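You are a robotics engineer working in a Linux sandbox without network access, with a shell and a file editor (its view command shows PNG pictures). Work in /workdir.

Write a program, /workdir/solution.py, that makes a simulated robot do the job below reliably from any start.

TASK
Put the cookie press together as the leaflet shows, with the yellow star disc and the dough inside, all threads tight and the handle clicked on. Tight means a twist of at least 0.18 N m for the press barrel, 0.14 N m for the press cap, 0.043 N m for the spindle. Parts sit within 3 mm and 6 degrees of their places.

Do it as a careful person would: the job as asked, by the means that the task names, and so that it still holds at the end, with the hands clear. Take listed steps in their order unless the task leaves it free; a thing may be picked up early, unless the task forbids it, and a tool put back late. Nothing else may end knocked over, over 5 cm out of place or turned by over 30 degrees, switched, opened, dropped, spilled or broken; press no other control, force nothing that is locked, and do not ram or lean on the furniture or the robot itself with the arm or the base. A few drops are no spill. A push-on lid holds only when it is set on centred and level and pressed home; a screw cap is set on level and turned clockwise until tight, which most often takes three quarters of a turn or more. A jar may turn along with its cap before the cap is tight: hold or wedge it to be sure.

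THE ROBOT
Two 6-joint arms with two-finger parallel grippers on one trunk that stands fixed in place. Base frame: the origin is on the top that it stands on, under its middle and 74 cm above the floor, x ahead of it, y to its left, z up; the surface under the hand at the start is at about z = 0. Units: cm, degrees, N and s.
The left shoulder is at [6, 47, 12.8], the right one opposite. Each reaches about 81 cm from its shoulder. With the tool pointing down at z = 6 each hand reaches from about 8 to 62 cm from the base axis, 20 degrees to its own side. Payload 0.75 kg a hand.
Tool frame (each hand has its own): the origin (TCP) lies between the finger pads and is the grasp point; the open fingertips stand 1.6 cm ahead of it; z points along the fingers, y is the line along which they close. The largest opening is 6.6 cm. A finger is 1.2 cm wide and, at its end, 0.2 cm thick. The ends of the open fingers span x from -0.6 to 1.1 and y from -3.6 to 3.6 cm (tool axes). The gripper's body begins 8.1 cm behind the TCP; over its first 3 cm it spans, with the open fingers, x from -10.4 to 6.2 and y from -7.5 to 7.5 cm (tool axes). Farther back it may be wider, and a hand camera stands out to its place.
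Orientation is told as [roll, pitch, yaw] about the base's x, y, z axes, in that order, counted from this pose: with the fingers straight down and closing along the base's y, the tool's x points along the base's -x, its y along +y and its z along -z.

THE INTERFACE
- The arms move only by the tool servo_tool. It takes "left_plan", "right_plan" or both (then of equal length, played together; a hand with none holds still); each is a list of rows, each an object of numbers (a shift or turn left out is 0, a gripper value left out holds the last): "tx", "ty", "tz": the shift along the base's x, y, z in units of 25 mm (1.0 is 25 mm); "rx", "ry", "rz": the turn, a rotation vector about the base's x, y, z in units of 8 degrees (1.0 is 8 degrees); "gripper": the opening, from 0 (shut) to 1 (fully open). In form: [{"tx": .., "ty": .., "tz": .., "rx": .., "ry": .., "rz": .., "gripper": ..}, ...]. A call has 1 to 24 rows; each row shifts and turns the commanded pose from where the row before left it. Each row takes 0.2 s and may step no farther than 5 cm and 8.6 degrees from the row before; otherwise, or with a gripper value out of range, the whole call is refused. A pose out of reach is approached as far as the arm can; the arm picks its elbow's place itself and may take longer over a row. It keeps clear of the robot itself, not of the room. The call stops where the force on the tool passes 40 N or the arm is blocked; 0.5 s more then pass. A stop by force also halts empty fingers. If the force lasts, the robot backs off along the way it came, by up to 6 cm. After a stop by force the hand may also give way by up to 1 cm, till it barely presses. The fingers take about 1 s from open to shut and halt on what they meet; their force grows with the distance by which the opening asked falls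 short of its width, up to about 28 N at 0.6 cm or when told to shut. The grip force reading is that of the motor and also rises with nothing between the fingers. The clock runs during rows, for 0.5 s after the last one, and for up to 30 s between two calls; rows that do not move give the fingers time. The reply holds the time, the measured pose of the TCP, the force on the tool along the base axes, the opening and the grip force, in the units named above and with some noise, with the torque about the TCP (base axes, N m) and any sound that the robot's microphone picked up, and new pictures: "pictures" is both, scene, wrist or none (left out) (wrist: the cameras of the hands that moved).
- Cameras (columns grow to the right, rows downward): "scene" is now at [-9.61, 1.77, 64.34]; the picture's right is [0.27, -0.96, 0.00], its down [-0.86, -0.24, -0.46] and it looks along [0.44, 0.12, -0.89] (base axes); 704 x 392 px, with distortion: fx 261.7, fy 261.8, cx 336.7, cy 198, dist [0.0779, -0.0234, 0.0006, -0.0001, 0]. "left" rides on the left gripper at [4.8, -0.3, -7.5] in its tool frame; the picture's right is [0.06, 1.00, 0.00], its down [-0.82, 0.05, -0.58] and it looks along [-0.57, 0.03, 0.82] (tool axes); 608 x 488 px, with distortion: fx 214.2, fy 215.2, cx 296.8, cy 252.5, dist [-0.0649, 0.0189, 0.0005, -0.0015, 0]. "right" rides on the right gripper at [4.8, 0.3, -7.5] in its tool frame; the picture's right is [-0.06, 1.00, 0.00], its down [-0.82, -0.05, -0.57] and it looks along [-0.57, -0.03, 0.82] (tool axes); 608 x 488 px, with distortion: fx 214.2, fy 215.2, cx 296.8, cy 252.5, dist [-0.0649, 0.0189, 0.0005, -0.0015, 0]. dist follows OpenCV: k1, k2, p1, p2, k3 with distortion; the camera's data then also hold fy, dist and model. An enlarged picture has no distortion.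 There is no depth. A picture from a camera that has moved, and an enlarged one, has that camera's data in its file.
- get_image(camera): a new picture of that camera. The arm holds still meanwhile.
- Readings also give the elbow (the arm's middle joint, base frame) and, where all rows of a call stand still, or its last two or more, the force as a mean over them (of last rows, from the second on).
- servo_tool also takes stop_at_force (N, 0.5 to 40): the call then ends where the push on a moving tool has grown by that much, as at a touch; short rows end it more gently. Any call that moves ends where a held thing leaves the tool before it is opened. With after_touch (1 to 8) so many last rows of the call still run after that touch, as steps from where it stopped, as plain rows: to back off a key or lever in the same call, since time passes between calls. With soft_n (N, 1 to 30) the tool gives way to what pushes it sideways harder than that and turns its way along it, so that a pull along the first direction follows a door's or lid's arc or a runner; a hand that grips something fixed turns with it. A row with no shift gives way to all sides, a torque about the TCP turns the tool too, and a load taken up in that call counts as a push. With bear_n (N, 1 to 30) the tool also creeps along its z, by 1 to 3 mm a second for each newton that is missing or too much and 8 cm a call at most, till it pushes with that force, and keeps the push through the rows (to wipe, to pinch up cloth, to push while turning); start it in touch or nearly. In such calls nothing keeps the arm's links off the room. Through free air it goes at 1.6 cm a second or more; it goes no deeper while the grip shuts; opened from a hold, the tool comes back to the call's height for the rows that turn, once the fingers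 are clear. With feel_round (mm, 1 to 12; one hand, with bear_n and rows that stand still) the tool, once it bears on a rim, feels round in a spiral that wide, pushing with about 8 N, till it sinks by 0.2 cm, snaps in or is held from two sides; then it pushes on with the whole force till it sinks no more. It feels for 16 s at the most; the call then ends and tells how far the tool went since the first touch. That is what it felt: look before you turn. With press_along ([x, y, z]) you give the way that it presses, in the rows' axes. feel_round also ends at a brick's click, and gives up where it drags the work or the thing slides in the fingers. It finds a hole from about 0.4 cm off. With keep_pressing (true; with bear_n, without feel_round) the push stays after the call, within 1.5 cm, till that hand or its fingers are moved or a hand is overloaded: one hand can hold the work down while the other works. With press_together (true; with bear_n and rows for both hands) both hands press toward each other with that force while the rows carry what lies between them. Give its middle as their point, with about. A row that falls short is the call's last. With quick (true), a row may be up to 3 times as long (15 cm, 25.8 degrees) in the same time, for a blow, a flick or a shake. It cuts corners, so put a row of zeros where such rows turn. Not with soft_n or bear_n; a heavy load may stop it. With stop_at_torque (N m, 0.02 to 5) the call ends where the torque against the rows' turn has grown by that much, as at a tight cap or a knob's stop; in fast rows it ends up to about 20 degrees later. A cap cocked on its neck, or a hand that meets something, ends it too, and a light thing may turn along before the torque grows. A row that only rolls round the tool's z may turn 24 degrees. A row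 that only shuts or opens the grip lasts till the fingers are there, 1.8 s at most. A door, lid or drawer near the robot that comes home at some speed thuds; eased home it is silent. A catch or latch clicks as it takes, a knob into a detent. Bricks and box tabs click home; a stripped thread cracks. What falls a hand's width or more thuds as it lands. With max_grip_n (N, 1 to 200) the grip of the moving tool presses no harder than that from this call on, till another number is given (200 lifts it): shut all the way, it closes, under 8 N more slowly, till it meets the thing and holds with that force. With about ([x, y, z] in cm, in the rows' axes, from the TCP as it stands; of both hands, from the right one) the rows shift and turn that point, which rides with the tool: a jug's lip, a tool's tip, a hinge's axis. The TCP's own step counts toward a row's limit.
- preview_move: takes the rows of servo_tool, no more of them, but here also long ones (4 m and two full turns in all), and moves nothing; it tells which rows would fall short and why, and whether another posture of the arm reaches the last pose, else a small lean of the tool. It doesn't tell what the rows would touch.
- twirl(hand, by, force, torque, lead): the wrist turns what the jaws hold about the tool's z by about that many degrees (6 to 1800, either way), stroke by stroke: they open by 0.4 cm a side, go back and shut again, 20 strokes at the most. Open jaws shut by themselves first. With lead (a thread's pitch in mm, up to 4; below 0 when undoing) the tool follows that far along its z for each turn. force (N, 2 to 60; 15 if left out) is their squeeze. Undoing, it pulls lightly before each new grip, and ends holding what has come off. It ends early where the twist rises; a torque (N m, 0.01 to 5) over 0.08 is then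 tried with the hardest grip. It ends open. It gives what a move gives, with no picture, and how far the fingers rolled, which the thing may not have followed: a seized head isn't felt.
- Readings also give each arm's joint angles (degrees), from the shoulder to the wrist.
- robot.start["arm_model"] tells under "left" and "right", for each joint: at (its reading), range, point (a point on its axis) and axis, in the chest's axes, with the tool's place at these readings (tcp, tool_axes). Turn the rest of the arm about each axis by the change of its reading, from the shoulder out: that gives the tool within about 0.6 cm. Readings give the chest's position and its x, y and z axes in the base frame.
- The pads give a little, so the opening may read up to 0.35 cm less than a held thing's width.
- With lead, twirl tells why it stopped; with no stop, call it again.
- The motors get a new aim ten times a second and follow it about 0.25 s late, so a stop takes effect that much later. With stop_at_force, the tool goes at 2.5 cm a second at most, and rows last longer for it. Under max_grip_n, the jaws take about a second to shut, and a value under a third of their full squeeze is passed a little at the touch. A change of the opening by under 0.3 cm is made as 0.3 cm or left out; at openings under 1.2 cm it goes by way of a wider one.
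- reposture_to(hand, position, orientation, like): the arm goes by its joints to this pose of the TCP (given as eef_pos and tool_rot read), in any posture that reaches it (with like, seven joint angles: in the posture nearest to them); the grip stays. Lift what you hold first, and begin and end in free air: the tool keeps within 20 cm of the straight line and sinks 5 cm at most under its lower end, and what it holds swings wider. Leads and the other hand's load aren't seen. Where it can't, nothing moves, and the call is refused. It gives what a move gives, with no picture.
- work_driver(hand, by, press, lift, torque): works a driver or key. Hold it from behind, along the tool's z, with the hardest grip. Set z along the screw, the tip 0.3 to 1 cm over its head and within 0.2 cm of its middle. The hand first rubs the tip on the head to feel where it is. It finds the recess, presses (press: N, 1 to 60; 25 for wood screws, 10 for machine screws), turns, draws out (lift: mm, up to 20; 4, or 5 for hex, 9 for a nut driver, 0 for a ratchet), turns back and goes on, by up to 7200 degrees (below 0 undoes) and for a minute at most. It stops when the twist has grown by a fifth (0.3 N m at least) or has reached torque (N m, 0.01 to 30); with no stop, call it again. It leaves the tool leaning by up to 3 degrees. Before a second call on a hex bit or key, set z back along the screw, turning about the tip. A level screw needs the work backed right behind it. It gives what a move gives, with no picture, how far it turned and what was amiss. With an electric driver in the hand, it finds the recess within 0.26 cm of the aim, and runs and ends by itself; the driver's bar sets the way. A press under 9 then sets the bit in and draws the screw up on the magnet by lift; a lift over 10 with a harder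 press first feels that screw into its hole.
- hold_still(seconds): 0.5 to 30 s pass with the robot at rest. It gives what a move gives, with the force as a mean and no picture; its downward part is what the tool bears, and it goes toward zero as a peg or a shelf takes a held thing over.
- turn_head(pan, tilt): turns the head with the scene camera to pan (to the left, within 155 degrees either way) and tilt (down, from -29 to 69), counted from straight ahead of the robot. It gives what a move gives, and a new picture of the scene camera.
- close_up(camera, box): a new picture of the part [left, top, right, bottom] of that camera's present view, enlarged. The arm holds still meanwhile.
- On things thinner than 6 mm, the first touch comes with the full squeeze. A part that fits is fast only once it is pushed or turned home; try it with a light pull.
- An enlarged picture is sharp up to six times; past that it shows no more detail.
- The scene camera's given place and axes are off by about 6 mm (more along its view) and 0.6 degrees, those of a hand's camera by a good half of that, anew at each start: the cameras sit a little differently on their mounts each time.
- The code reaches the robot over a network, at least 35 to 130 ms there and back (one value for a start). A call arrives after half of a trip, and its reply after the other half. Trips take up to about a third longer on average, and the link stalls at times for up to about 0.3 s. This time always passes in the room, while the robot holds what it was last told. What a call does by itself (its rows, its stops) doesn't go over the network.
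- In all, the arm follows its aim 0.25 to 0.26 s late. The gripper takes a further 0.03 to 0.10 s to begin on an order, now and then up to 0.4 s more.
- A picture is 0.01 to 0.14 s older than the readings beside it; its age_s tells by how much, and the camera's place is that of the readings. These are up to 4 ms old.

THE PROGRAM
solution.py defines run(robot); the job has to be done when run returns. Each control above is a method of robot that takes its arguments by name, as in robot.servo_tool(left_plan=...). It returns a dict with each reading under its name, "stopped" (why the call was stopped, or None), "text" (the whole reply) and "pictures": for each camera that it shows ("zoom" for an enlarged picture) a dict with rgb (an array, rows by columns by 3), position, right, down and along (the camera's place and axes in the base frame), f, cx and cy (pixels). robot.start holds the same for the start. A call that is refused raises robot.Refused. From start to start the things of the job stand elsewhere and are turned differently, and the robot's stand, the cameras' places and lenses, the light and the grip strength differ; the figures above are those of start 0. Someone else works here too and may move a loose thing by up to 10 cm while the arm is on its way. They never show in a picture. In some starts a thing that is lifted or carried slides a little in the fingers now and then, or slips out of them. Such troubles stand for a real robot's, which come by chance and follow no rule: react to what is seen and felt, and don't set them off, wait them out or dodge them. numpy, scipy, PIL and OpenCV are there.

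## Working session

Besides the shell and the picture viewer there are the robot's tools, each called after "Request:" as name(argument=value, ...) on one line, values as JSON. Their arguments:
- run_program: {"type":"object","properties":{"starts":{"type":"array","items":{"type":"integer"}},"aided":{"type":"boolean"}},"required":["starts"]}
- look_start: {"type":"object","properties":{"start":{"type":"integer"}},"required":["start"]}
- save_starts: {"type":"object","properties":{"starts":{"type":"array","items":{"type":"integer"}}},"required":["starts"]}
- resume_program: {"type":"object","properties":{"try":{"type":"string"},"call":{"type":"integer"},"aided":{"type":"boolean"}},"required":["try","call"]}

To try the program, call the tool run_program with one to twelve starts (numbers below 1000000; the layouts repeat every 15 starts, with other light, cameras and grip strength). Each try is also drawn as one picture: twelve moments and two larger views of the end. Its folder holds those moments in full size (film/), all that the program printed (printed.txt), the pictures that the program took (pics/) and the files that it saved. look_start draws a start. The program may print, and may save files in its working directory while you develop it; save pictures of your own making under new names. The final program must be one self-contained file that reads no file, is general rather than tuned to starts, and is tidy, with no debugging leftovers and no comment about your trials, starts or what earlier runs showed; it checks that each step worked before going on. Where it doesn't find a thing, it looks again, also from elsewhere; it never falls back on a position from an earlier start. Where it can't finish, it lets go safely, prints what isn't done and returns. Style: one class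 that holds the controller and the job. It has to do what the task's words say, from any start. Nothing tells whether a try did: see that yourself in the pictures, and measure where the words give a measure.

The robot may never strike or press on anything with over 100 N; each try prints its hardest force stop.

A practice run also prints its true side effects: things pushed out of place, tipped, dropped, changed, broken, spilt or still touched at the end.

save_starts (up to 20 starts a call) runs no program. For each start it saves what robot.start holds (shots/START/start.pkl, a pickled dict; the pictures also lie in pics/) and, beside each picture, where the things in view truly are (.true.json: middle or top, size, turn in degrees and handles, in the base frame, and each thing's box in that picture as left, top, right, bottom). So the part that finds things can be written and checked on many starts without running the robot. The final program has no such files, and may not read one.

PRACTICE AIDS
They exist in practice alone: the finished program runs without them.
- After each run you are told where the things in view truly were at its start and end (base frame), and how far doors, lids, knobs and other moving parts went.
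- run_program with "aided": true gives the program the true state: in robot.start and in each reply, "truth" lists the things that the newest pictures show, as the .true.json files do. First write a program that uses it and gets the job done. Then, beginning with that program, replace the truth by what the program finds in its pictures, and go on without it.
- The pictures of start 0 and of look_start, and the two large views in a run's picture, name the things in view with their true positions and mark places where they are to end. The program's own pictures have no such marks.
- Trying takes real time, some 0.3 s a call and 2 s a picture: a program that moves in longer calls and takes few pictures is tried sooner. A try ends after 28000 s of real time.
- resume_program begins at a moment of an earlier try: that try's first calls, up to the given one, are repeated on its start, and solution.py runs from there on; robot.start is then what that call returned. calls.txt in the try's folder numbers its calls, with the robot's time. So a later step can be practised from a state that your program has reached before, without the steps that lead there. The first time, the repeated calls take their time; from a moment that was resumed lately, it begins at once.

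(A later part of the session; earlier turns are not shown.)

```bash
cd /workdir && ls -la . dev && cat mk.sh && wc -l dev/*.py
```

```text
.:
total 52
drwxr-xr-x  7 agent agent  4096 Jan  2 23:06 .
drwxr-xr-x 22 root  root   4096 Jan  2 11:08 ..
drwxr-xr-x  2 agent agent  4096 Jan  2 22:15 dev
-rwxr-xr-x  1 agent agent   248 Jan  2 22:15 mk.sh
drwxr-xr-x  2 agent agent  4096 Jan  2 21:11 pics
drwxr-xr-x 32 agent agent  4096 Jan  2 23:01 runs
drwxr-xr-x 17 agent agent  4096 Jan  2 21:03 shots
-rw-r--r--  1 agent agent 14936 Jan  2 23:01 solution.py
drwxr-xr-x  3 agent agent  4096 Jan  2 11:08 start0

dev:
total 108
drwxr-xr-x 2 agent agent  4096 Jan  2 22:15 .
drwxr-xr-x 7 agent agent  4096 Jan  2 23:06 ..
-rw-r--r-- 1 agent agent   304 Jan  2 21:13 a1.py
-rw-r--r-- 1 agent agent  1370 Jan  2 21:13 a2.py
-rw-r--r-- 1 agent agent   730 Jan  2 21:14 a3.py
-rw-r--r-- 1 agent agent  1736 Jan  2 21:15 a4.py
-rw-r--r-- 1 agent agent   501 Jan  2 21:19 a5.py
-rw-r--r-- 1 agent agent   656 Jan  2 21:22 a6.py
-rw-r--r-- 1 agent agent  1135 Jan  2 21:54 b1.py
-rw-r--r-- 1 agent agent  3049 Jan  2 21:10 base.py
-rw-r--r-- 1 agent agent  1074 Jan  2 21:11 cam.py
-rw-r--r-- 1 agent agent   955 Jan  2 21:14 dims.pkl
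-rw-r--r-- 1 agent agent 13346 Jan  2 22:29 exp.py
-rw-r--r-- 1 agent agent  7313 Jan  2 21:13 fit0.py
-rw-r--r-- 1 agent agent  1072 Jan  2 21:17 kin.py
-rw-r--r-- 1 agent agent   766 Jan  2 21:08 mont.py
-rw-r--r-- 1 agent agent 20347 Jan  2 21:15 x3.pkl
-rw-r--r-- 1 agent agent   980 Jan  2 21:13 x4.pkl
-rw-r--r-- 1 agent agent   472 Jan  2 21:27 zs.py
#!/bin/bash
# mk.sh RUN : framework + MARK of that run + job from stdin
cat dev/exp.py > solution.py
if [ -n "$1" ]; then (echo -n "M="; grep MARK runs/$1_*/mark.txt | tail -${2:-1} | head -1 | cut -d' ' -f3-) >> solution.py; fi
cat >> solution.py
    8 dev/a1.py
   25 dev/a2.py
   13 dev/a3.py
   31 dev/a4.py
    8 dev/a5.py
   11 dev/a6.py
   23 dev/b1.py
   53 dev/base.py
   23 dev/cam.py
  200 dev/exp.py
  123 dev/fit0.py
   21 dev/kin.py
   15 dev/mont.py
   10 dev/zs.py
  564 total
```

```bash
cd /workdir && cat dev/exp.py
```

```text
import numpy as np, pickle, cv2
from types import SimpleNamespace as NS
from scipy.spatial.transform import Rotation as Rot
np.set_printoptions(precision=2,suppress=True,linewidth=160)
DOWN=np.diag([-1.,1.,-1.]); JI=[0,1,3,4,5,6]; UP=np.array([0,0,1.])
def turn(v): return cv2.Rodrigues(np.radians(np.asarray(v,float)))[0]
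def turn_of(R): return Rot.from_matrix(R).as_rotvec(degrees=True)
def rpy(*a): return Rot.from_euler('xyz',a,degrees=True).as_matrix()@DOWN
def down(yaw): return rpy(0,0,yaw)
BAND=np.array([.3,1.0,.8,.45,.35,.3])
OFF={'left':[-0.25,-0.19,0.12,-0.33,0.26,-1.6],'right':[0.95,0.14,-0.06,-1.07,-0.94,-1.39]}
class X:
    def __init__(s,robot):
        s.r=robot; s.last=robot.start; s.log=[]; s.arm={}; s.T={}
        AM=robot.start.get('arm_model') or ARM_MODEL
        for h in('left','right'):
            m=AM[h]; ax=np.array(m['axis'])[JI]; u,_,vt=np.linalg.svd(np.array(m['tool_axes']).T); ch=np.array([0,0,12.8])
            s.arm[h]=NS(ax=ax/np.linalg.norm(ax,axis=1)[:,None],pt=np.array(m['point'])[JI]+ch,q0=np.array(m['at'])[JI],p0=np.array(m['tcp'])+ch,R0=u@vt,off=np.array(OFF[h]))
            s.resync(h)
            if robot.start['time_s']<0.05:
                a=s.arm[h]; p=np.array(robot.start[h+'_eef_pos'])+[0,0,.4]; a.c=s.ik(h,p,DOWN,a.c); a.lag+=a.c-s.q(h)
        s.rec('start',{},robot.start)
    def resync(s,h):
        a=s.arm[h]; a.c=s.q(h); a.lag=np.array([-BAND/2,BAND/2]); a.goal=s.pose(h)
    def rec(s,name,kw,r):
        d={k:v for k,v in r.items() if k!='pictures'}; d['pictures']={}
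        for c,p in (r.get('pictures') or {}).items():
            d['pictures'][c]={k:v for k,v in p.items() if k!='rgb'}; d['pictures'][c]['png']=cv2.imencode('.png',np.ascontiguousarray(p['rgb'][:,:,::-1]))[1].tobytes()
        for t in r.get('truth') or []: s.T[t['name']]=t
        d['name']=name; d['kw']=kw; s.log.append(d)
    def call(s,name,**kw):
        r=getattr(s.r,name)(**kw)
        if 'left_eef_pos' in r: s.last=r
        s.rec(name,kw,r)
        known=('time_s','left_','right_','chest','head pan','left joints','right joints')
        ex=[l for l in r['text'].split('\n') if l.strip() and not l.startswith(known) and 'times; it has' not in l and l!='taken']
        if ex or r.get('stopped'): print('  #%d %s:'%(len(s.log)-1,name),r.get('stopped'),' | '.join(ex)[:600])
        if 'out of reach' in r['text'] or 'passed its limit' in r['text']: raise RuntimeError('guard')
        return r
    def save(s): pickle.dump(s.log,open('log.pkl','wb'))
    def fk(s,h,q,full=False):
        a=s.arm[h]; R=np.eye(3); t=np.zeros(3); P=[];A=[]
        for ax,p,d in zip(a.ax,a.pt,q-a.q0):
            P.append(R@p+t); A.append(R@ax); Rj=turn(ax*d); t=R@(p-Rj@p)+t; R=R@Rj
        return (R@a.p0+t,R@a.R0,np.array(P),np.array(A)) if full else (R@a.p0+t,R@a.R0)
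    def ik(s,h,p,R,q):
        q=np.array(q,float)
        for i in range(40):
            p1,R1,P,A=s.fk(h,q,True); e=np.r_[p-p1,turn_of(R@R1.T)]
            if np.abs(e).max()<1e-3: return q
            J=np.vstack([np.cross(A,p1-P).T*np.pi/180,A.T]); d=np.linalg.solve(J.T@J+1e-4*np.eye(6),J.T@e); q+=d*min(1,25/np.abs(d).max())
        raise RuntimeError('ik %s'%p)
    def q(s,h): return s.ik(h,np.array(s.last[h+'_eef_pos']),rpy(*s.last[h+'_tool_rot']),np.array(s.last[h+'_joint angles'])[JI])
    def pose(s,h): return s.fk(h,s.q(h)+s.arm[h].off)
    def rows(s,h,c):
        a=s.arm[h]; p0,Ra=s.fk(h,a.c); p1,Rb=s.fk(h,c); d=p1-p0; w=turn_of(Rb@Ra.T); a.c=c
        n=int(max(np.linalg.norm(d)/4.8,np.linalg.norm(w)/8.5))+1
        return [dict(zip(('tx','ty','tz','rx','ry','rz'),map(float,[*(d/n/2.5),*(w/n/8)]))) for _ in range(n)]
    def play(s,h,rows,**kw):
        a=s.arm[h]; q0=s.q(h); pic=kw.pop('pictures',None)
        while rows:
            r=s.call('servo_tool',**{h+'_plan':rows[:24]},**kw,**({'pictures':pic} if pic and len(rows)<=24 else {})); rows=rows[24:]
            if r['stopped']: s.resync(h); return r
        return r
    def go(s,h,p=None,R=None,step=3.,tstep=7.,g=None,learn=True,**kw):
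        a=s.arm[h]; p0,Ra=a.goal; p=p0 if p is None else np.asarray(p,float); R=Ra if R is None else R
        w=turn_of(R@Ra.T); n=int(max(np.linalg.norm(p-p0)/step,np.linalg.norm(w)/tstep))+1
        m0=q=s.q(h); rows=[]; way=np.zeros(6); lag=a.c-q
        for k in range(1,n+1):
            qn=s.ik(h,p0+(p-p0)*k/n,turn(w*k/n)@Ra,q+a.off)-a.off; d=qn-q
            mv=np.abs(d)>0.1; way=np.where(mv,np.sign(d),way); q=np.where(mv,qn,q)
            lag=np.where(way>0,a.lag[1],np.where(way<0,a.lag[0],lag))
            rows+=s.rows(h,q+lag)
        if g is not None: rows[0]['gripper']=g
        a.goal=(p,R)
        r=s.play(h,rows+[{}],**kw)
        if not r['stopped'] and learn: s.learn(h,m0,way)
        return r
    def learn(s,h,m0,way):
        a=s.arm[h]; m=s.q(h); lag=a.c-m
        for j in np.nonzero(way)[0]:
            i=int(way[j]>0); moved=(m[j]-m0[j])*way[j]>0.04 or abs(m[j]-m0[j])>1
            a.lag[i,j]=lag[j]+(0 if moved else way[j]*BAND[j]*0.15)
            if moved: a.lag[1-i,j]=lag[j]-way[j]*BAND[j]*0.8
    def nudge(s,h,p,R,**kw):
        a=s.arm[h]; m0=s.q(h); p1,R1,P,A=s.fk(h,m0+a.off,True); a.goal=(np.asarray(p,float),R)
        W=np.array([1,1,.7,.12,.12,.03]); J=np.vstack([np.cross(A,p1-P).T*np.pi/180,A.T])*W[:,None]; e=np.r_[p-p1,turn_of(R@R1.T)]*W
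        free=np.ones(6,bool); lag=a.c-m0
        while True:
            dq=np.zeros(6); dq[free]=np.linalg.lstsq(J[:,free],e,rcond=None)[0]
            slack=np.abs(np.where(dq>0,a.lag[1],a.lag[0])-lag)
            need=np.array([.025,.04,.04,.3,.06,.5])+slack*np.array([.05,.25,.2,.5,.3,.5])
            worth=np.where(free,np.abs(dq)/need,9)
            if worth.min()>=1: break
            free[worth.argmin()]=False
            if not free.any(): return s.last
        way=np.sign(dq); c=np.where(way>0,m0+dq+a.lag[1],np.where(way<0,m0+dq+a.lag[0],a.c))
        r=s.play(h,s.rows(h,c),**kw)
        if not r['stopped']: s.learn(h,m0,way)
        return r
    def creep(s,h,p,R=None,step=0.4,tol=0.06,v=False):
        p0,Ra=s.arm[h].goal; p=np.asarray(p,float); R=Ra if R is None else R; n=int(np.linalg.norm(p-p0)/step)+1; E=[]
        for k in range(1,n+1):
            s.nudge(h,p0+(p-p0)*k/n,R); E.append(s.err(h)[0])
        for i in range(4):
            if np.linalg.norm(s.err(h)[0]*[1,1,.5])<tol: break
            s.nudge(h,p,R); E.append(s.err(h)[0])
        E=np.array(E); print('  creep',h,p,'xy max %.2f'%np.hypot(E[:,0],E[:,1]).max(),*s.err(h))
    def err(s,h):
        p,R=s.pose(h); g=s.arm[h].goal; return p-g[0],turn_of(R@g[1].T)
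    def settle(s,h,p=None,R=None,tol=0.06,n=8,**kw):
        s.go(h,p,R,**kw)
        for i in range(n):
            e,w=s.err(h)
            if np.linalg.norm(e)<tol and np.linalg.norm(w)<tol*8: break
            s.go(h)
        print('  settle',h,s.arm[h].goal[0],'n',i,*s.err(h))
    def grip(s,h,g,force=None,**kw):
        if force: kw['max_grip_n']=force
        r=s.play(h,[{'gripper':g},{}],**kw); print('  grip',g,r[h+'_gripper_width'],r[h+'_grip_force']); return r
    def show(s,h,tag=''):
        p,R=s.pose(h); r=s.last
        print(tag,'#%d'%(len(s.log)-1),h,'p',p,'e',*s.err(h),'j6 %.1f'%s.q(h)[5],'F',r[h+'_contact_force'],'T',r[h+'_wrist_torque'],'w',r[h+'_gripper_width'],r[h+'_grip_force'])
    def truth(s,*names,cam='scene'):
        r=s.call('get_image',camera=cam)
        for t in r['truth']:
            if any(n in t['name'] for n in names): print('   ',t['name'],t['centre'],'yaw',t['yaw'],'tilt',t['tilt'],{k:v for k,v in t.items() if k not in('name','centre','size','yaw','tilt','foot_top_z')} or '')
    def at(s,n): return np.array(s.T[n]['centre'],float)
    def zoom(s,cam,P,size):
        p=s.call('get_image',camera=cam)['pictures'][cam]
        q=(np.array(P)-p['position'])@np.array([p['right'],p['down'],p['along']]).T
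        x,y=q[:2]/q[2]; r2=x*x+y*y; d=1+p['dist'][0]*r2+p['dist'][1]*r2*r2
        u,v=p['f']*x*d+p['cx'],p['f']*y*d+p['cy']; h=size/2*p['f']/q[2]; H,W=p['rgb'].shape[:2]
        return s.call('close_up',camera=cam,box=[int(b) for b in (max(0,u-h),max(0,v-h),min(W,u+h),min(H,v+h))])
def frame(z,x):
    z=np.array(z,float); z/=np.linalg.norm(z); x=np.array(x,float); x-=z*(x@z); x/=np.linalg.norm(x); return np.c_[x,np.cross(z,x),z]
def run(robot):
    x=X(robot)
    try: job(x)
    finally: x.save()
ARM_MODEL={'left': {'at': [10.22, -16.58, 0.0, 93.43, -0.11, 103.99, 10.17], 'range': [[-175.0, 175.0], [-104.0, 70.0], [0.0, 0.0], [2.0, 178.0], [-175.0, 175.0], [-105.0, 126.0], [-175.0, 175.0]], 'point': [[6.0, 47.0, -4.8], [6.0, 47.0, 0.0], [6.0, 47.0, 0.0], [3.19, 47.51, 30.46], [22.36, 44.05, 35.0], [31.94, 42.32, 37.28], [31.8, 42.37, 26.8]], 'axis': [[0.0, 0.0, -1.0], [0.1773, 0.9841, 0.0], [0.0, 0.0, 0.0], [0.1773, 0.9841, 0.0], [-0.9584, 0.1727, -0.2274], [0.1769, 0.9842, 0.0019], [0.0142, -0.0045, 0.9999]], 'slides': [False, False, False, False, False, False, False], 'tcp': [31.67, 42.41, 17.3], 'tool_axes': [[-0.9999, -0.0004, 0.0134], [-0.0004, 1.0, 0.0045], [-0.0134, 0.0045, -0.9999]]}, 'right': {'at': [0.14, -3.83, 0.0, 99.3, -0.09, 85.41, 0.13], 'range': [[-175.0, 175.0], [-104.0, 70.0], [0.0, 0.0], [2.0, 178.0], [-175.0, 175.0], [-105.0, 126.0], [-175.0, 175.0]], 'point': [[6.0, -47.0, -4.8], [6.0, -47.0, 0.0], [6.0, -47.0, 0.0], [9.94, -46.99, 30.33], [29.85, -46.94, 28.43], [39.8, -46.92, 27.47], [39.64, -46.94, 17.0]], 'axis': [[0.0, 0.0, 1.0], [-0.0024, 1.0, 0.0], [0.0, 0.0, 0.0], [-0.0024, 1.0, 0.0], [0.9954, 0.0024, -0.0954], [-0.0025, 1.0, -0.0016], [-0.0154, -0.0016, -0.9999]], 'slides': [False, False, False, False, False, False, False], 'tcp': [39.5, -46.95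, 7.5], 'tool_axes': [[-0.9999, 0.0005, 0.0146], [0.0005, 1.0, -0.0017], [-0.0146, -0.0016, -0.9999]]}}
def jmove(x,h,c,step=5,still=1,**kw):
    a=x.arm[h]; c0=a.c.copy(); n=int(np.abs(c-c0).max()/step)+1; rows=[]
    for k in range(1,n+1): rows+=x.rows(h,c0+(c-c0)*k/n)
    return x.play(h,rows+[{}]*still,**kw)
def roll(x,h,deg,step=23,dz=0,still=0,**kw):
    """clockwise from above > 0"""
    a=x.arm[h]; n=int(abs(deg)/step+.999); p,R=x.fk(h,a.c); w=R[:,2]*deg/n/8
    row=dict(rx=w[0],ry=w[1],rz=w[2]); 
    if dz: row['tz']=dz/n/2.5
    r=x.call('servo_tool',**{h+'_plan':[row]*n+[{}]*still},**kw); a.c[5]-=deg*SG[h]
    if dz: a.c=x.ik(h,p+UP*dz,turn(R[:,2]*deg)@R,a.c)
    a.goal=(a.goal[0]+UP*dz,turn(-UP*deg)@a.goal[1]); return r
def shift(x,h,d,still=2,n=1,**kw):
    a=x.arm[h]; p,R=x.fk(h,a.c); d=np.array(d,float); a.c=x.ik(h,p+d,R,a.c); d=d/2.5/n
    return x.call('servo_tool',**{h+'_plan':[dict(tx=d[0],ty=d[1],tz=d[2])]*n+[{}]*still},**kw)
def twist(x,h): return -float(np.array(x.last[h+'_wrist_torque'])@rpy(*x.last[h+'_tool_rot'])[:,2])
def resume(x,h,c):
    a=x.arm[h]; a.c=np.array(c[0]); a.lag=np.array(c[1]); a.goal=(np.array(c[2]),np.array(c[3]))
def mark(x):
    open("mark.txt","a").write("MARK %d %s\n"%(len(x.log)-1,{h:[np.round(v,5).tolist() for v in (a.c,a.lag,*a.goal)] for h,a in x.arm.items()})); print("mark",len(x.log)-1)
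def yaw_for(x,h,p,j6):
    q=x.ik(h,np.array(p,float),down(0),x.q(h)*[1,1,1,1,1,0]); return j6-q[5]*SG[h]
def rel(x,a,b):
    x.call('get_image',camera='scene'); A,B=x.T[a],x.T[b]
    print('     ',a,A['centre'],A['yaw'],A['tilt'],'|',B['centre'],B['yaw'],B['tilt'],'rel',(A['yaw']-B['yaw']+180)%360-180)
def brief(x,h,tag=''):
    p,R=x.pose(h); r=x.last
    print(tag,'#%d'%(len(x.log)-1),p,'tilt',R[:2,2]*57.3,'j6 %.0f'%x.q(h)[5],'F',r[h+'_contact_force'],'tw %.2f'%twist(x,h),'w',r[h+'_gripper_width'])

def pick(x,h,name,z,R,force,width,above=2.5,high=16,opening=1,step=.5):
    for k in range(3):
        x.truth(name); c=x.at(name); x.go(h,(c[0],c[1],high),R,g=opening); x.go(h,(c[0],c[1],z+above)); x.truth(name)
        if np.linalg.norm(x.at(name)-c)>.3: x.go(h,(c[0],c[1],high)); continue
        x.creep(h,(c[0],c[1],z),step=step); r=x.grip(h,0,force)
        assert abs(r[h+'_gripper_width']-width)<.5
        return c
def carry(x,h,name,to,z,R=None):
    x.go(h,(*x.arm[h].goal[0][:2],z)); x.go(h,(to[0],to[1],z),R); x.truth(name); o=x.at(name)-x.pose(h)[0]; print('  in hand',o); assert np.hypot(*o[:2])<1
    return o
KP=np.array([43,265,227,10,37,10.4])
def give(x,h,F):
    p,R,P,A=x.fk(h,x.q(h)+x.arm[h].off,True); return np.degrees(np.cross(A,(p-P)/100)@np.array(F,float)/KP)
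def sink(x,h,dz):
    p,R,P,A=x.fk(h,x.q(h)+x.arm[h].off,True); J=np.vstack([np.cross(A,p-P).T*np.pi/180,A.T]); return np.linalg.solve(J,[0,0,-dz,0,0,0])
def push(x,h,n,still=2): return jmove(x,h,x.arm[h].c+give(x,h,(0,0,-n)),step=.7,still=still)
def jroll(x,h,deg,lead=0,step=8,still=0):
    a=x.arm[h]; d=sink(x,h,lead*deg/360); d[5]-=deg*SG[h]; a.goal=(a.goal[0]-UP*lead*deg/360,turn(-UP*deg)@a.goal[1]); return jmove(x,h,a.c+d,step=step,still=still)
def resume_all(x,M):
    for h,c in M.items(): resume(x,h,c)
SG={'left':1,'right':-1}
def land(x,h,p,zmin,step=.2,rise=5):
    a=x.arm[h]; z=x.pose(h)[0][2]; keep=a.lag.copy(); F=[]
    while z>zmin:
        z-=step; x.nudge(h,np.array((p[0],p[1],z)),a.goal[1]); brief(x,h); f=x.last[h+'_contact_force'][2]
        if F and f>np.median(F)+rise: break
        F.append(f); keep=a.lag.copy()
    a.lag=keep; a.goal=(x.pose(h)[0],a.goal[1])
def bear(x,h,n):
    a=x.arm[h]; c=x.q(h)+a.lag.mean(0)+give(x,h,(0,0,-n)); c[5]=a.c[5]; jmove(x,h,c,step=.7,still=2); a.goal=(x.pose(h)[0],a.goal[1])
```

```bash
cd /workdir && cat dev/fit0.py dev/cam.py dev/mont.py dev/zs.py
```

```text
from cam import *
from scipy import ndimage as ndi
def bil(im,uv):
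    sh=uv.shape[:-1]; m=uv.reshape(-1,2).astype(np.float32); n=len(m); W=4096; pad=(-n)%W
    m=np.concatenate([m,np.zeros((pad,2),np.float32)]).reshape(-1,W,2)
    o=cv2.remap(im,m[...,0],m[...,1],cv2.INTER_LINEAR,borderMode=cv2.BORDER_REPLICATE)
    return o.reshape(-1,*im.shape[2:])[:n].reshape(*sh,*im.shape[2:])
def inpoly(prof,r,z):
    ins=np.zeros(r.shape,bool)
    for (r1,z1),(r2,z2) in zip(prof,np.roll(prof,-1,0)):
        if z1!=z2: ins^=((z1>z)!=(z2>z))&(r<(r2-r1)*(z-z1)/(z2-z1)+r1)
    return ins
def hidden(prof,P,C,eps=0.15):
    d=C-P; d/=np.linalg.norm(d,axis=1)[:,None]
    t=eps+np.linspace(0,1,50)**1.5*12
    Q=P[:,None]+t[None,:,None]*d[:,None]
    return inpoly(prof,np.hypot(Q[...,0],Q[...,1])+0.0,Q[...,2]).any(1)
D0=dict(rf=4.0,zf=0.1,zn=1.1,rn=2.9,ri=2.65,zl=1.1,rh=1.9,hr=2.7, pr=2.1,pz=1.2,pk=0.85,ph=2.7, cr=2.92,cz=1.6,cb=1.1,ci=0.7,ch=2.6,
        bz=0.8,br=1.5,bi=0.75,sc0=7.6,sc1=9.6,sr=0.8,sp=0.4,st=10.8,dr=2.45,sa=5.6,sz=0.7)
def shapes(d):
    g=lambda *k:[d[x] for x in k]
    return {
 'press foot ring':([(d['rf'],0),(d['rf'],d['zf']),(d['rn'],d['zn']),(d['rn'],d['hr']),(d['ri'],d['hr']),(2.53,2.5),(2.53,d['zl']),(d['rh'],d['zl']),(d['rh'],0.9),(2.6,0.9),(3.6,0)],[1,2,3,4,7],[2]),
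 'piston':([(d['pr'],0),(d['pr'],d['pz']),(d['pk'],d['pz']),(d['pk'],d['ph']),(0,d['ph']),(0,0)],[0,1,2,3],[0,2]),
 'press cap':([(d['cr'],0),(d['cr'],d['cz']),(d['cb'],d['cz']),(d['cb'],d['ch']),(d['ci'],d['ch']),(d['ci'],0)],[0,1,2,3,4],[0,2]),
 'spindle':([(3,0),(3,d['bz']),(d['br'],d['bz']),(d['br'],3.6),(d['bi'],3.6),(d['bi'],2),(0.58,2),(0.58,d['sc0']),(d['sr'],d['sc0']),(d['sr'],d['sc1']),(d['sp'],d['sc1']),(d['sp'],d['st']),(0,d['st']),(0,0)],[0,1,3,4,8,9,11],[0,2,8,10]),
 'star disc':([(d['dr'],2.2),(d['dr'],2.6),(0,2.6),(0,2.2)],[0,1],[]),
 'flower disc':([(d['dr'],2.2),(d['dr'],2.6),(0,2.6),(0,2.2)],[0,1],[]),
 'ribbon disc':([(d['dr'],2.2),(d['dr'],2.6),(0,2.6),(0,2.2)],[0,1],[]),
 'dough saucer':([(d['sa']-.3,0),(d['sa'],d['sz']),(0,d['sz']),(0,0)],[1],[]),
 'dough log':([(2,0.2),(2,7.0),(0,7.0),(0,0.2)],[],[0]),
}
def pts(shape,C,n=40):
    prof,cs,ws=shape; prof=np.array(prof,float); P=[];T=[]
    a=np.linspace(0,2*np.pi,n,endpoint=False)
    for k in cs:
        r,z=prof[k]; P.append(np.c_[r*np.cos(a),r*np.sin(a),z+0*a]); T.append(np.c_[-np.sin(a),np.cos(a),0*a])
    for k in ws:
        r,z0=prof[k]; z1=prof[k+1][1]; b=np.arctan2(C[1],C[0]); c=np.arccos(min(0.999,r/np.hypot(C[0],C[1])))
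        z=z0+(z1-z0)*np.linspace(.15,.85,6)
        for s in(-1,1): P.append(np.c_[r*np.cos(b+s*c)+0*z,r*np.sin(b+s*c)+0*z,z]); T.append(np.tile([0,0,1.],(6,1)))
    return np.vstack(P),np.vstack(T)
class V:
    def __init__(s,p):
        s.p=p; im=p['rgb'].astype(np.float32); s.lum=im.mean(2); im=np.sqrt(im+8)
        s.im=cv2.GaussianBlur(im,(0,0),0.8)
        s.dark=cv2.dilate(cv2.morphologyEx((s.lum<0.42*np.percentile(s.lum,70)).astype(np.uint8)*(np.ptp(p['rgb'],axis=2)<18).astype(np.uint8),cv2.MORPH_OPEN,np.ones((9,9))),np.ones((9,9))).astype(np.float32)
        if 'dist' not in p: s.dark*=0
        s.H,s.W=s.lum.shape
class Group:
    """pictures from one camera pose"""
    def __init__(s,pics,truth): s.v=[V(p) for p in pics]; s.C0=np.array(pics[0]['position']); s.R0=camR(pics[0]); s.x=np.zeros(6); s.T=truth
    def pose(s,x): return s.C0+x[:3], rv(x[3:])@s.R0
    def model(s,x,d,off=None):
        C,R=s.pose(x); P=[];T=[];O=[]
        for k,(nm,sh) in enumerate(shapes(d).items()):
            if nm not in s.T: continue
            c=np.array([*s.T[nm][:2],0.]); 
            if off is not None: c[:2]+=off[k]
            p,t=pts(sh,C-c); P.append(p+c);T.append(t);O+= [nm]*len(p)
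        return np.vstack(P),np.vstack(T),np.array(O)
    def visible(s,x,d):
        C,R=s.pose(x); P,T,O=s.model(x,d); vis=((P-C)@R[:,2])>3
        for nm,sh in shapes(d).items():
            if nm not in s.T: continue
            c=np.array([*s.T[nm][:2],0.]); pr=np.array(sh[0],float); pr=pr.copy()
            m=(O==nm); vis[m]&=~hidden(pr*[0.99,1],P[m]-c,C-c)
        return vis
    def uvn(s,v,x,d,off=None):
        C,R=s.pose(x); P,T,O=s.model(x,d,off); uv=proj(v.p,P,C,R); t=proj(v.p,P+0.01*T,C,R)-uv; t/=np.linalg.norm(t,axis=1)[:,None]+1e-12
        q=(P-C)@R; ok=(np.hypot(q[:,0],q[:,1])<2*q[:,2])&(uv[:,0]>4)&(uv[:,0]<v.W-5)&(uv[:,1]>4)&(uv[:,1]<v.H-5)
        return uv,np.c_[-t[:,1],t[:,0]],ok
    def coarse(s,d):
        v=s.v[0]; vis=s.visible(s.x,d); best=[]
        g=cv2.GaussianBlur(v.im,(0,0),1.2); gx=cv2.Sobel(g,-1,1,0)/8; gy=cv2.Sobel(g,-1,0,1)/8
        gx*=(1-v.dark)[...,None]; gy*=(1-v.dark)[...,None]
        C,R=s.pose(s.x); P,T,O=s.model(s.x,d); uv,n,ok=s.uvn(v,s.x,d); m=vis&ok; P=P[m][::2]; n=n[m][::2]
        def sc(x):
            C,R=s.pose(x); uv=proj(v.p,P,C,R)
            return np.minimum(np.linalg.norm(bil(gx,uv)*n[:,:1]+bil(gy,uv)*n[:,1:],axis=1),0.5).sum()
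        rng=np.random.default_rng(0); sig=np.array([.5,.5,.5,2.5,2.5,2.5]); mu=s.x.copy()
        X=mu+rng.normal(size=(1500,6))*sig
        for it in range(10):
            S=np.array([sc(x) for x in X]); E=X[np.argsort(-S)[:15]]
            sig=sig*0.7; X=np.vstack([E,np.repeat(E,20,0)+rng.normal(size=(300,6))*sig*0.5])
        s.x=E[0]
    def match(s,d,reach,off=None):
        vis=s.visible(s.x,d); M=[]
        for v in s.v:
            uv,n,ok=s.uvn(v,s.x,d,off); r=reach*(1 if 'dist' in v.p else (v.p['f']/214)**0.7)
            ok&=vis&(bil(v.dark,uv)<0.1); idx=np.nonzero(ok)[0]
            if len(idx)==0: M.append((idx,uv[idx],n[idx],np.zeros(0))); continue
            k=np.arange(-np.ceil(r)-1,np.ceil(r)+1.01,0.5); q=uv[idx,None]+k[None,:,None]*n[idx,None]
            pr=bil(v.im,q); G=np.linalg.norm(pr[:,2:]-pr[:,:-2],axis=2); k=k[1:-1]
            pk=np.zeros_like(G); pk[:,1:-1]=(G[:,1:-1]>=G[:,2:])&(G[:,1:-1]>=G[:,:-2])
            W=pk*np.minimum(G,1.0)*np.exp(-.5*(k/(0.6*r))**2); j=np.clip(W.argmax(1),1,len(k)-2); i=np.arange(len(idx))
            a,b,c=G[i,j-1],G[i,j],G[i,j+1]; o=k[j]+0.5*np.clip(0.5*(a-c)/(a-2*b+c-1e-9),-1,1)
            w=np.minimum(b/0.5,1)*(W[i,j]>0.1)
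            M.append((idx,uv[idx]+o[:,None]*n[idx],n[idx],w))
        s.M=M
    def res(s,x,d,off=None):
        C,R=s.pose(x); P,T,O=s.model(x,d,off)
        return np.concatenate([((proj(v.p,P[idx],C,R)-uv)*n).sum(1)*w for v,(idx,uv,n,w) in zip(s.v,s.M)])
    def refine(s,d,off=None,reaches=(5,4,3,2,2)):
        for r in reaches:
            s.match(d,r,off); o=least_squares(lambda x:s.res(x,d,off),s.x,loss='cauchy',f_scale=0.7,max_nfev=10); s.x=o.x
        s.rms=np.median(np.abs(o.fun[o.fun!=0])); s.n=(o.fun!=0).sum(); s.sd=np.sqrt(np.diag(np.linalg.pinv(o.jac.T@o.jac)))*0.5
    def draw(s,k,d,off=None):
        v=s.v[k]; uv,n,ok=s.uvn(v,s.x,d,off); im=v.p['bgr'].copy()
        for u in uv[ok&s.visible(s.x,d)]: cv2.circle(im,(int(round(u[0]*16)),int(round(u[1]*16))),12,(0,255,0),-1,cv2.LINE_AA,4)
        return im
def truth(L):
    T={}
    for e in L:
        for t in e.get('truth',[]): T[t['name']]=t['centre']
    return T
def groups(L):
    T=truth(L); G=[]
    for i,e in enumerate(L):
        for c,p in e['pictures'].items():
            if c=='zoom': G[-1][2].append(p)
            elif i>0: G.append((i,c,[p]))
    return [(i,c,Group(p,T)) for i,c,p in G]
import numpy as np, pickle, glob, json, cv2
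from scipy.spatial.transform import Rotation as Rot
from scipy.optimize import least_squares
from base import *
def camR(p): 
    M=np.array([p['right'],p['down'],p['along']],float).T
    u,_,vt=np.linalg.svd(M); return u@vt
def proj(p,P,C=None,R=None):
    C=np.array(p['position']) if C is None else C; R=camR(p) if R is None else R
    q=(P-C)@R; x=q[...,0]/q[...,2]; y=q[...,1]/q[...,2]
    if 'dist' in p:
        k1,k2,p1,p2,k3=p['dist']; r2=x*x+y*y; d=1+k1*r2+k2*r2**2+k3*r2**3
        x,y=x*d+2*p1*x*y+p2*(r2+2*x*x), y*d+p1*(r2+2*y*y)+2*p2*x*y
    return np.stack([p['f']*x+p['cx'],p.get('fy',p['f'])*y+p['cy']],-1)
def circ(r,z,n=72):
    a=np.linspace(0,2*np.pi,n,endpoint=False); return np.stack([r*np.cos(a),r*np.sin(a),z+0*a],1)
def load(run):
    d=glob.glob(f'/workdir/runs/{run}_*')[0]
    L=pickle.load(open(d+'/log.pkl','rb'))
    for e in L:
        for c,p in e['pictures'].items():
            if 'png' in p: p['bgr']=cv2.imdecode(np.frombuffer(p['png'],np.uint8),1); p['rgb']=p['bgr'][:,:,::-1]
    return L
import sys,numpy as np,cv2
def mont(files,out,cols=3,scale=1.0,label=True):
    ims=[]
    for f in files:
        im=cv2.imread(f) if isinstance(f,str) else f
        im=cv2.resize(im,None,fx=scale,fy=scale,interpolation=cv2.INTER_AREA if scale<1 else cv2.INTER_CUBIC)
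        if label and isinstance(f,str): cv2.putText(im,f.split('/')[-1][:-4],(4,14),0,0.5,(0,255,255),1)
        ims.append(im)
    H=max(i.shape[0] for i in ims); W=max(i.shape[1] for i in ims)
    rows=(len(ims)+cols-1)//cols
    M=np.zeros((rows*H,cols*W,3),np.uint8)
    for k,i in enumerate(ims): M[k//cols*H:k//cols*H+i.shape[0],k%cols*W:k%cols*W+i.shape[1]]=i
    cv2.imwrite(out,M)
if __name__=='__main__':
    mont(sys.argv[3:],'/workdir/pics/m.png',int(sys.argv[1]),float(sys.argv[2]))
from cam import *
from mont import mont
import sys
L=load(sys.argv[1]); cols=int(sys.argv[2]); sc=float(sys.argv[3]); sel=sys.argv[4:]
ims=[]
for i,e in enumerate(L):
    for c,p in e['pictures'].items():
        if (not sel and c=='zoom') or str(i) in sel or c in sel:
            im=p['bgr'].astype(float); im=np.clip(im*135/np.percentile(im,70),0,255).astype(np.uint8); cv2.putText(im,str(i),(5,25),0,.8,(0,255,255),2); ims.append(im)
mont(ims,'../pics/m.png',cols,sc)
```

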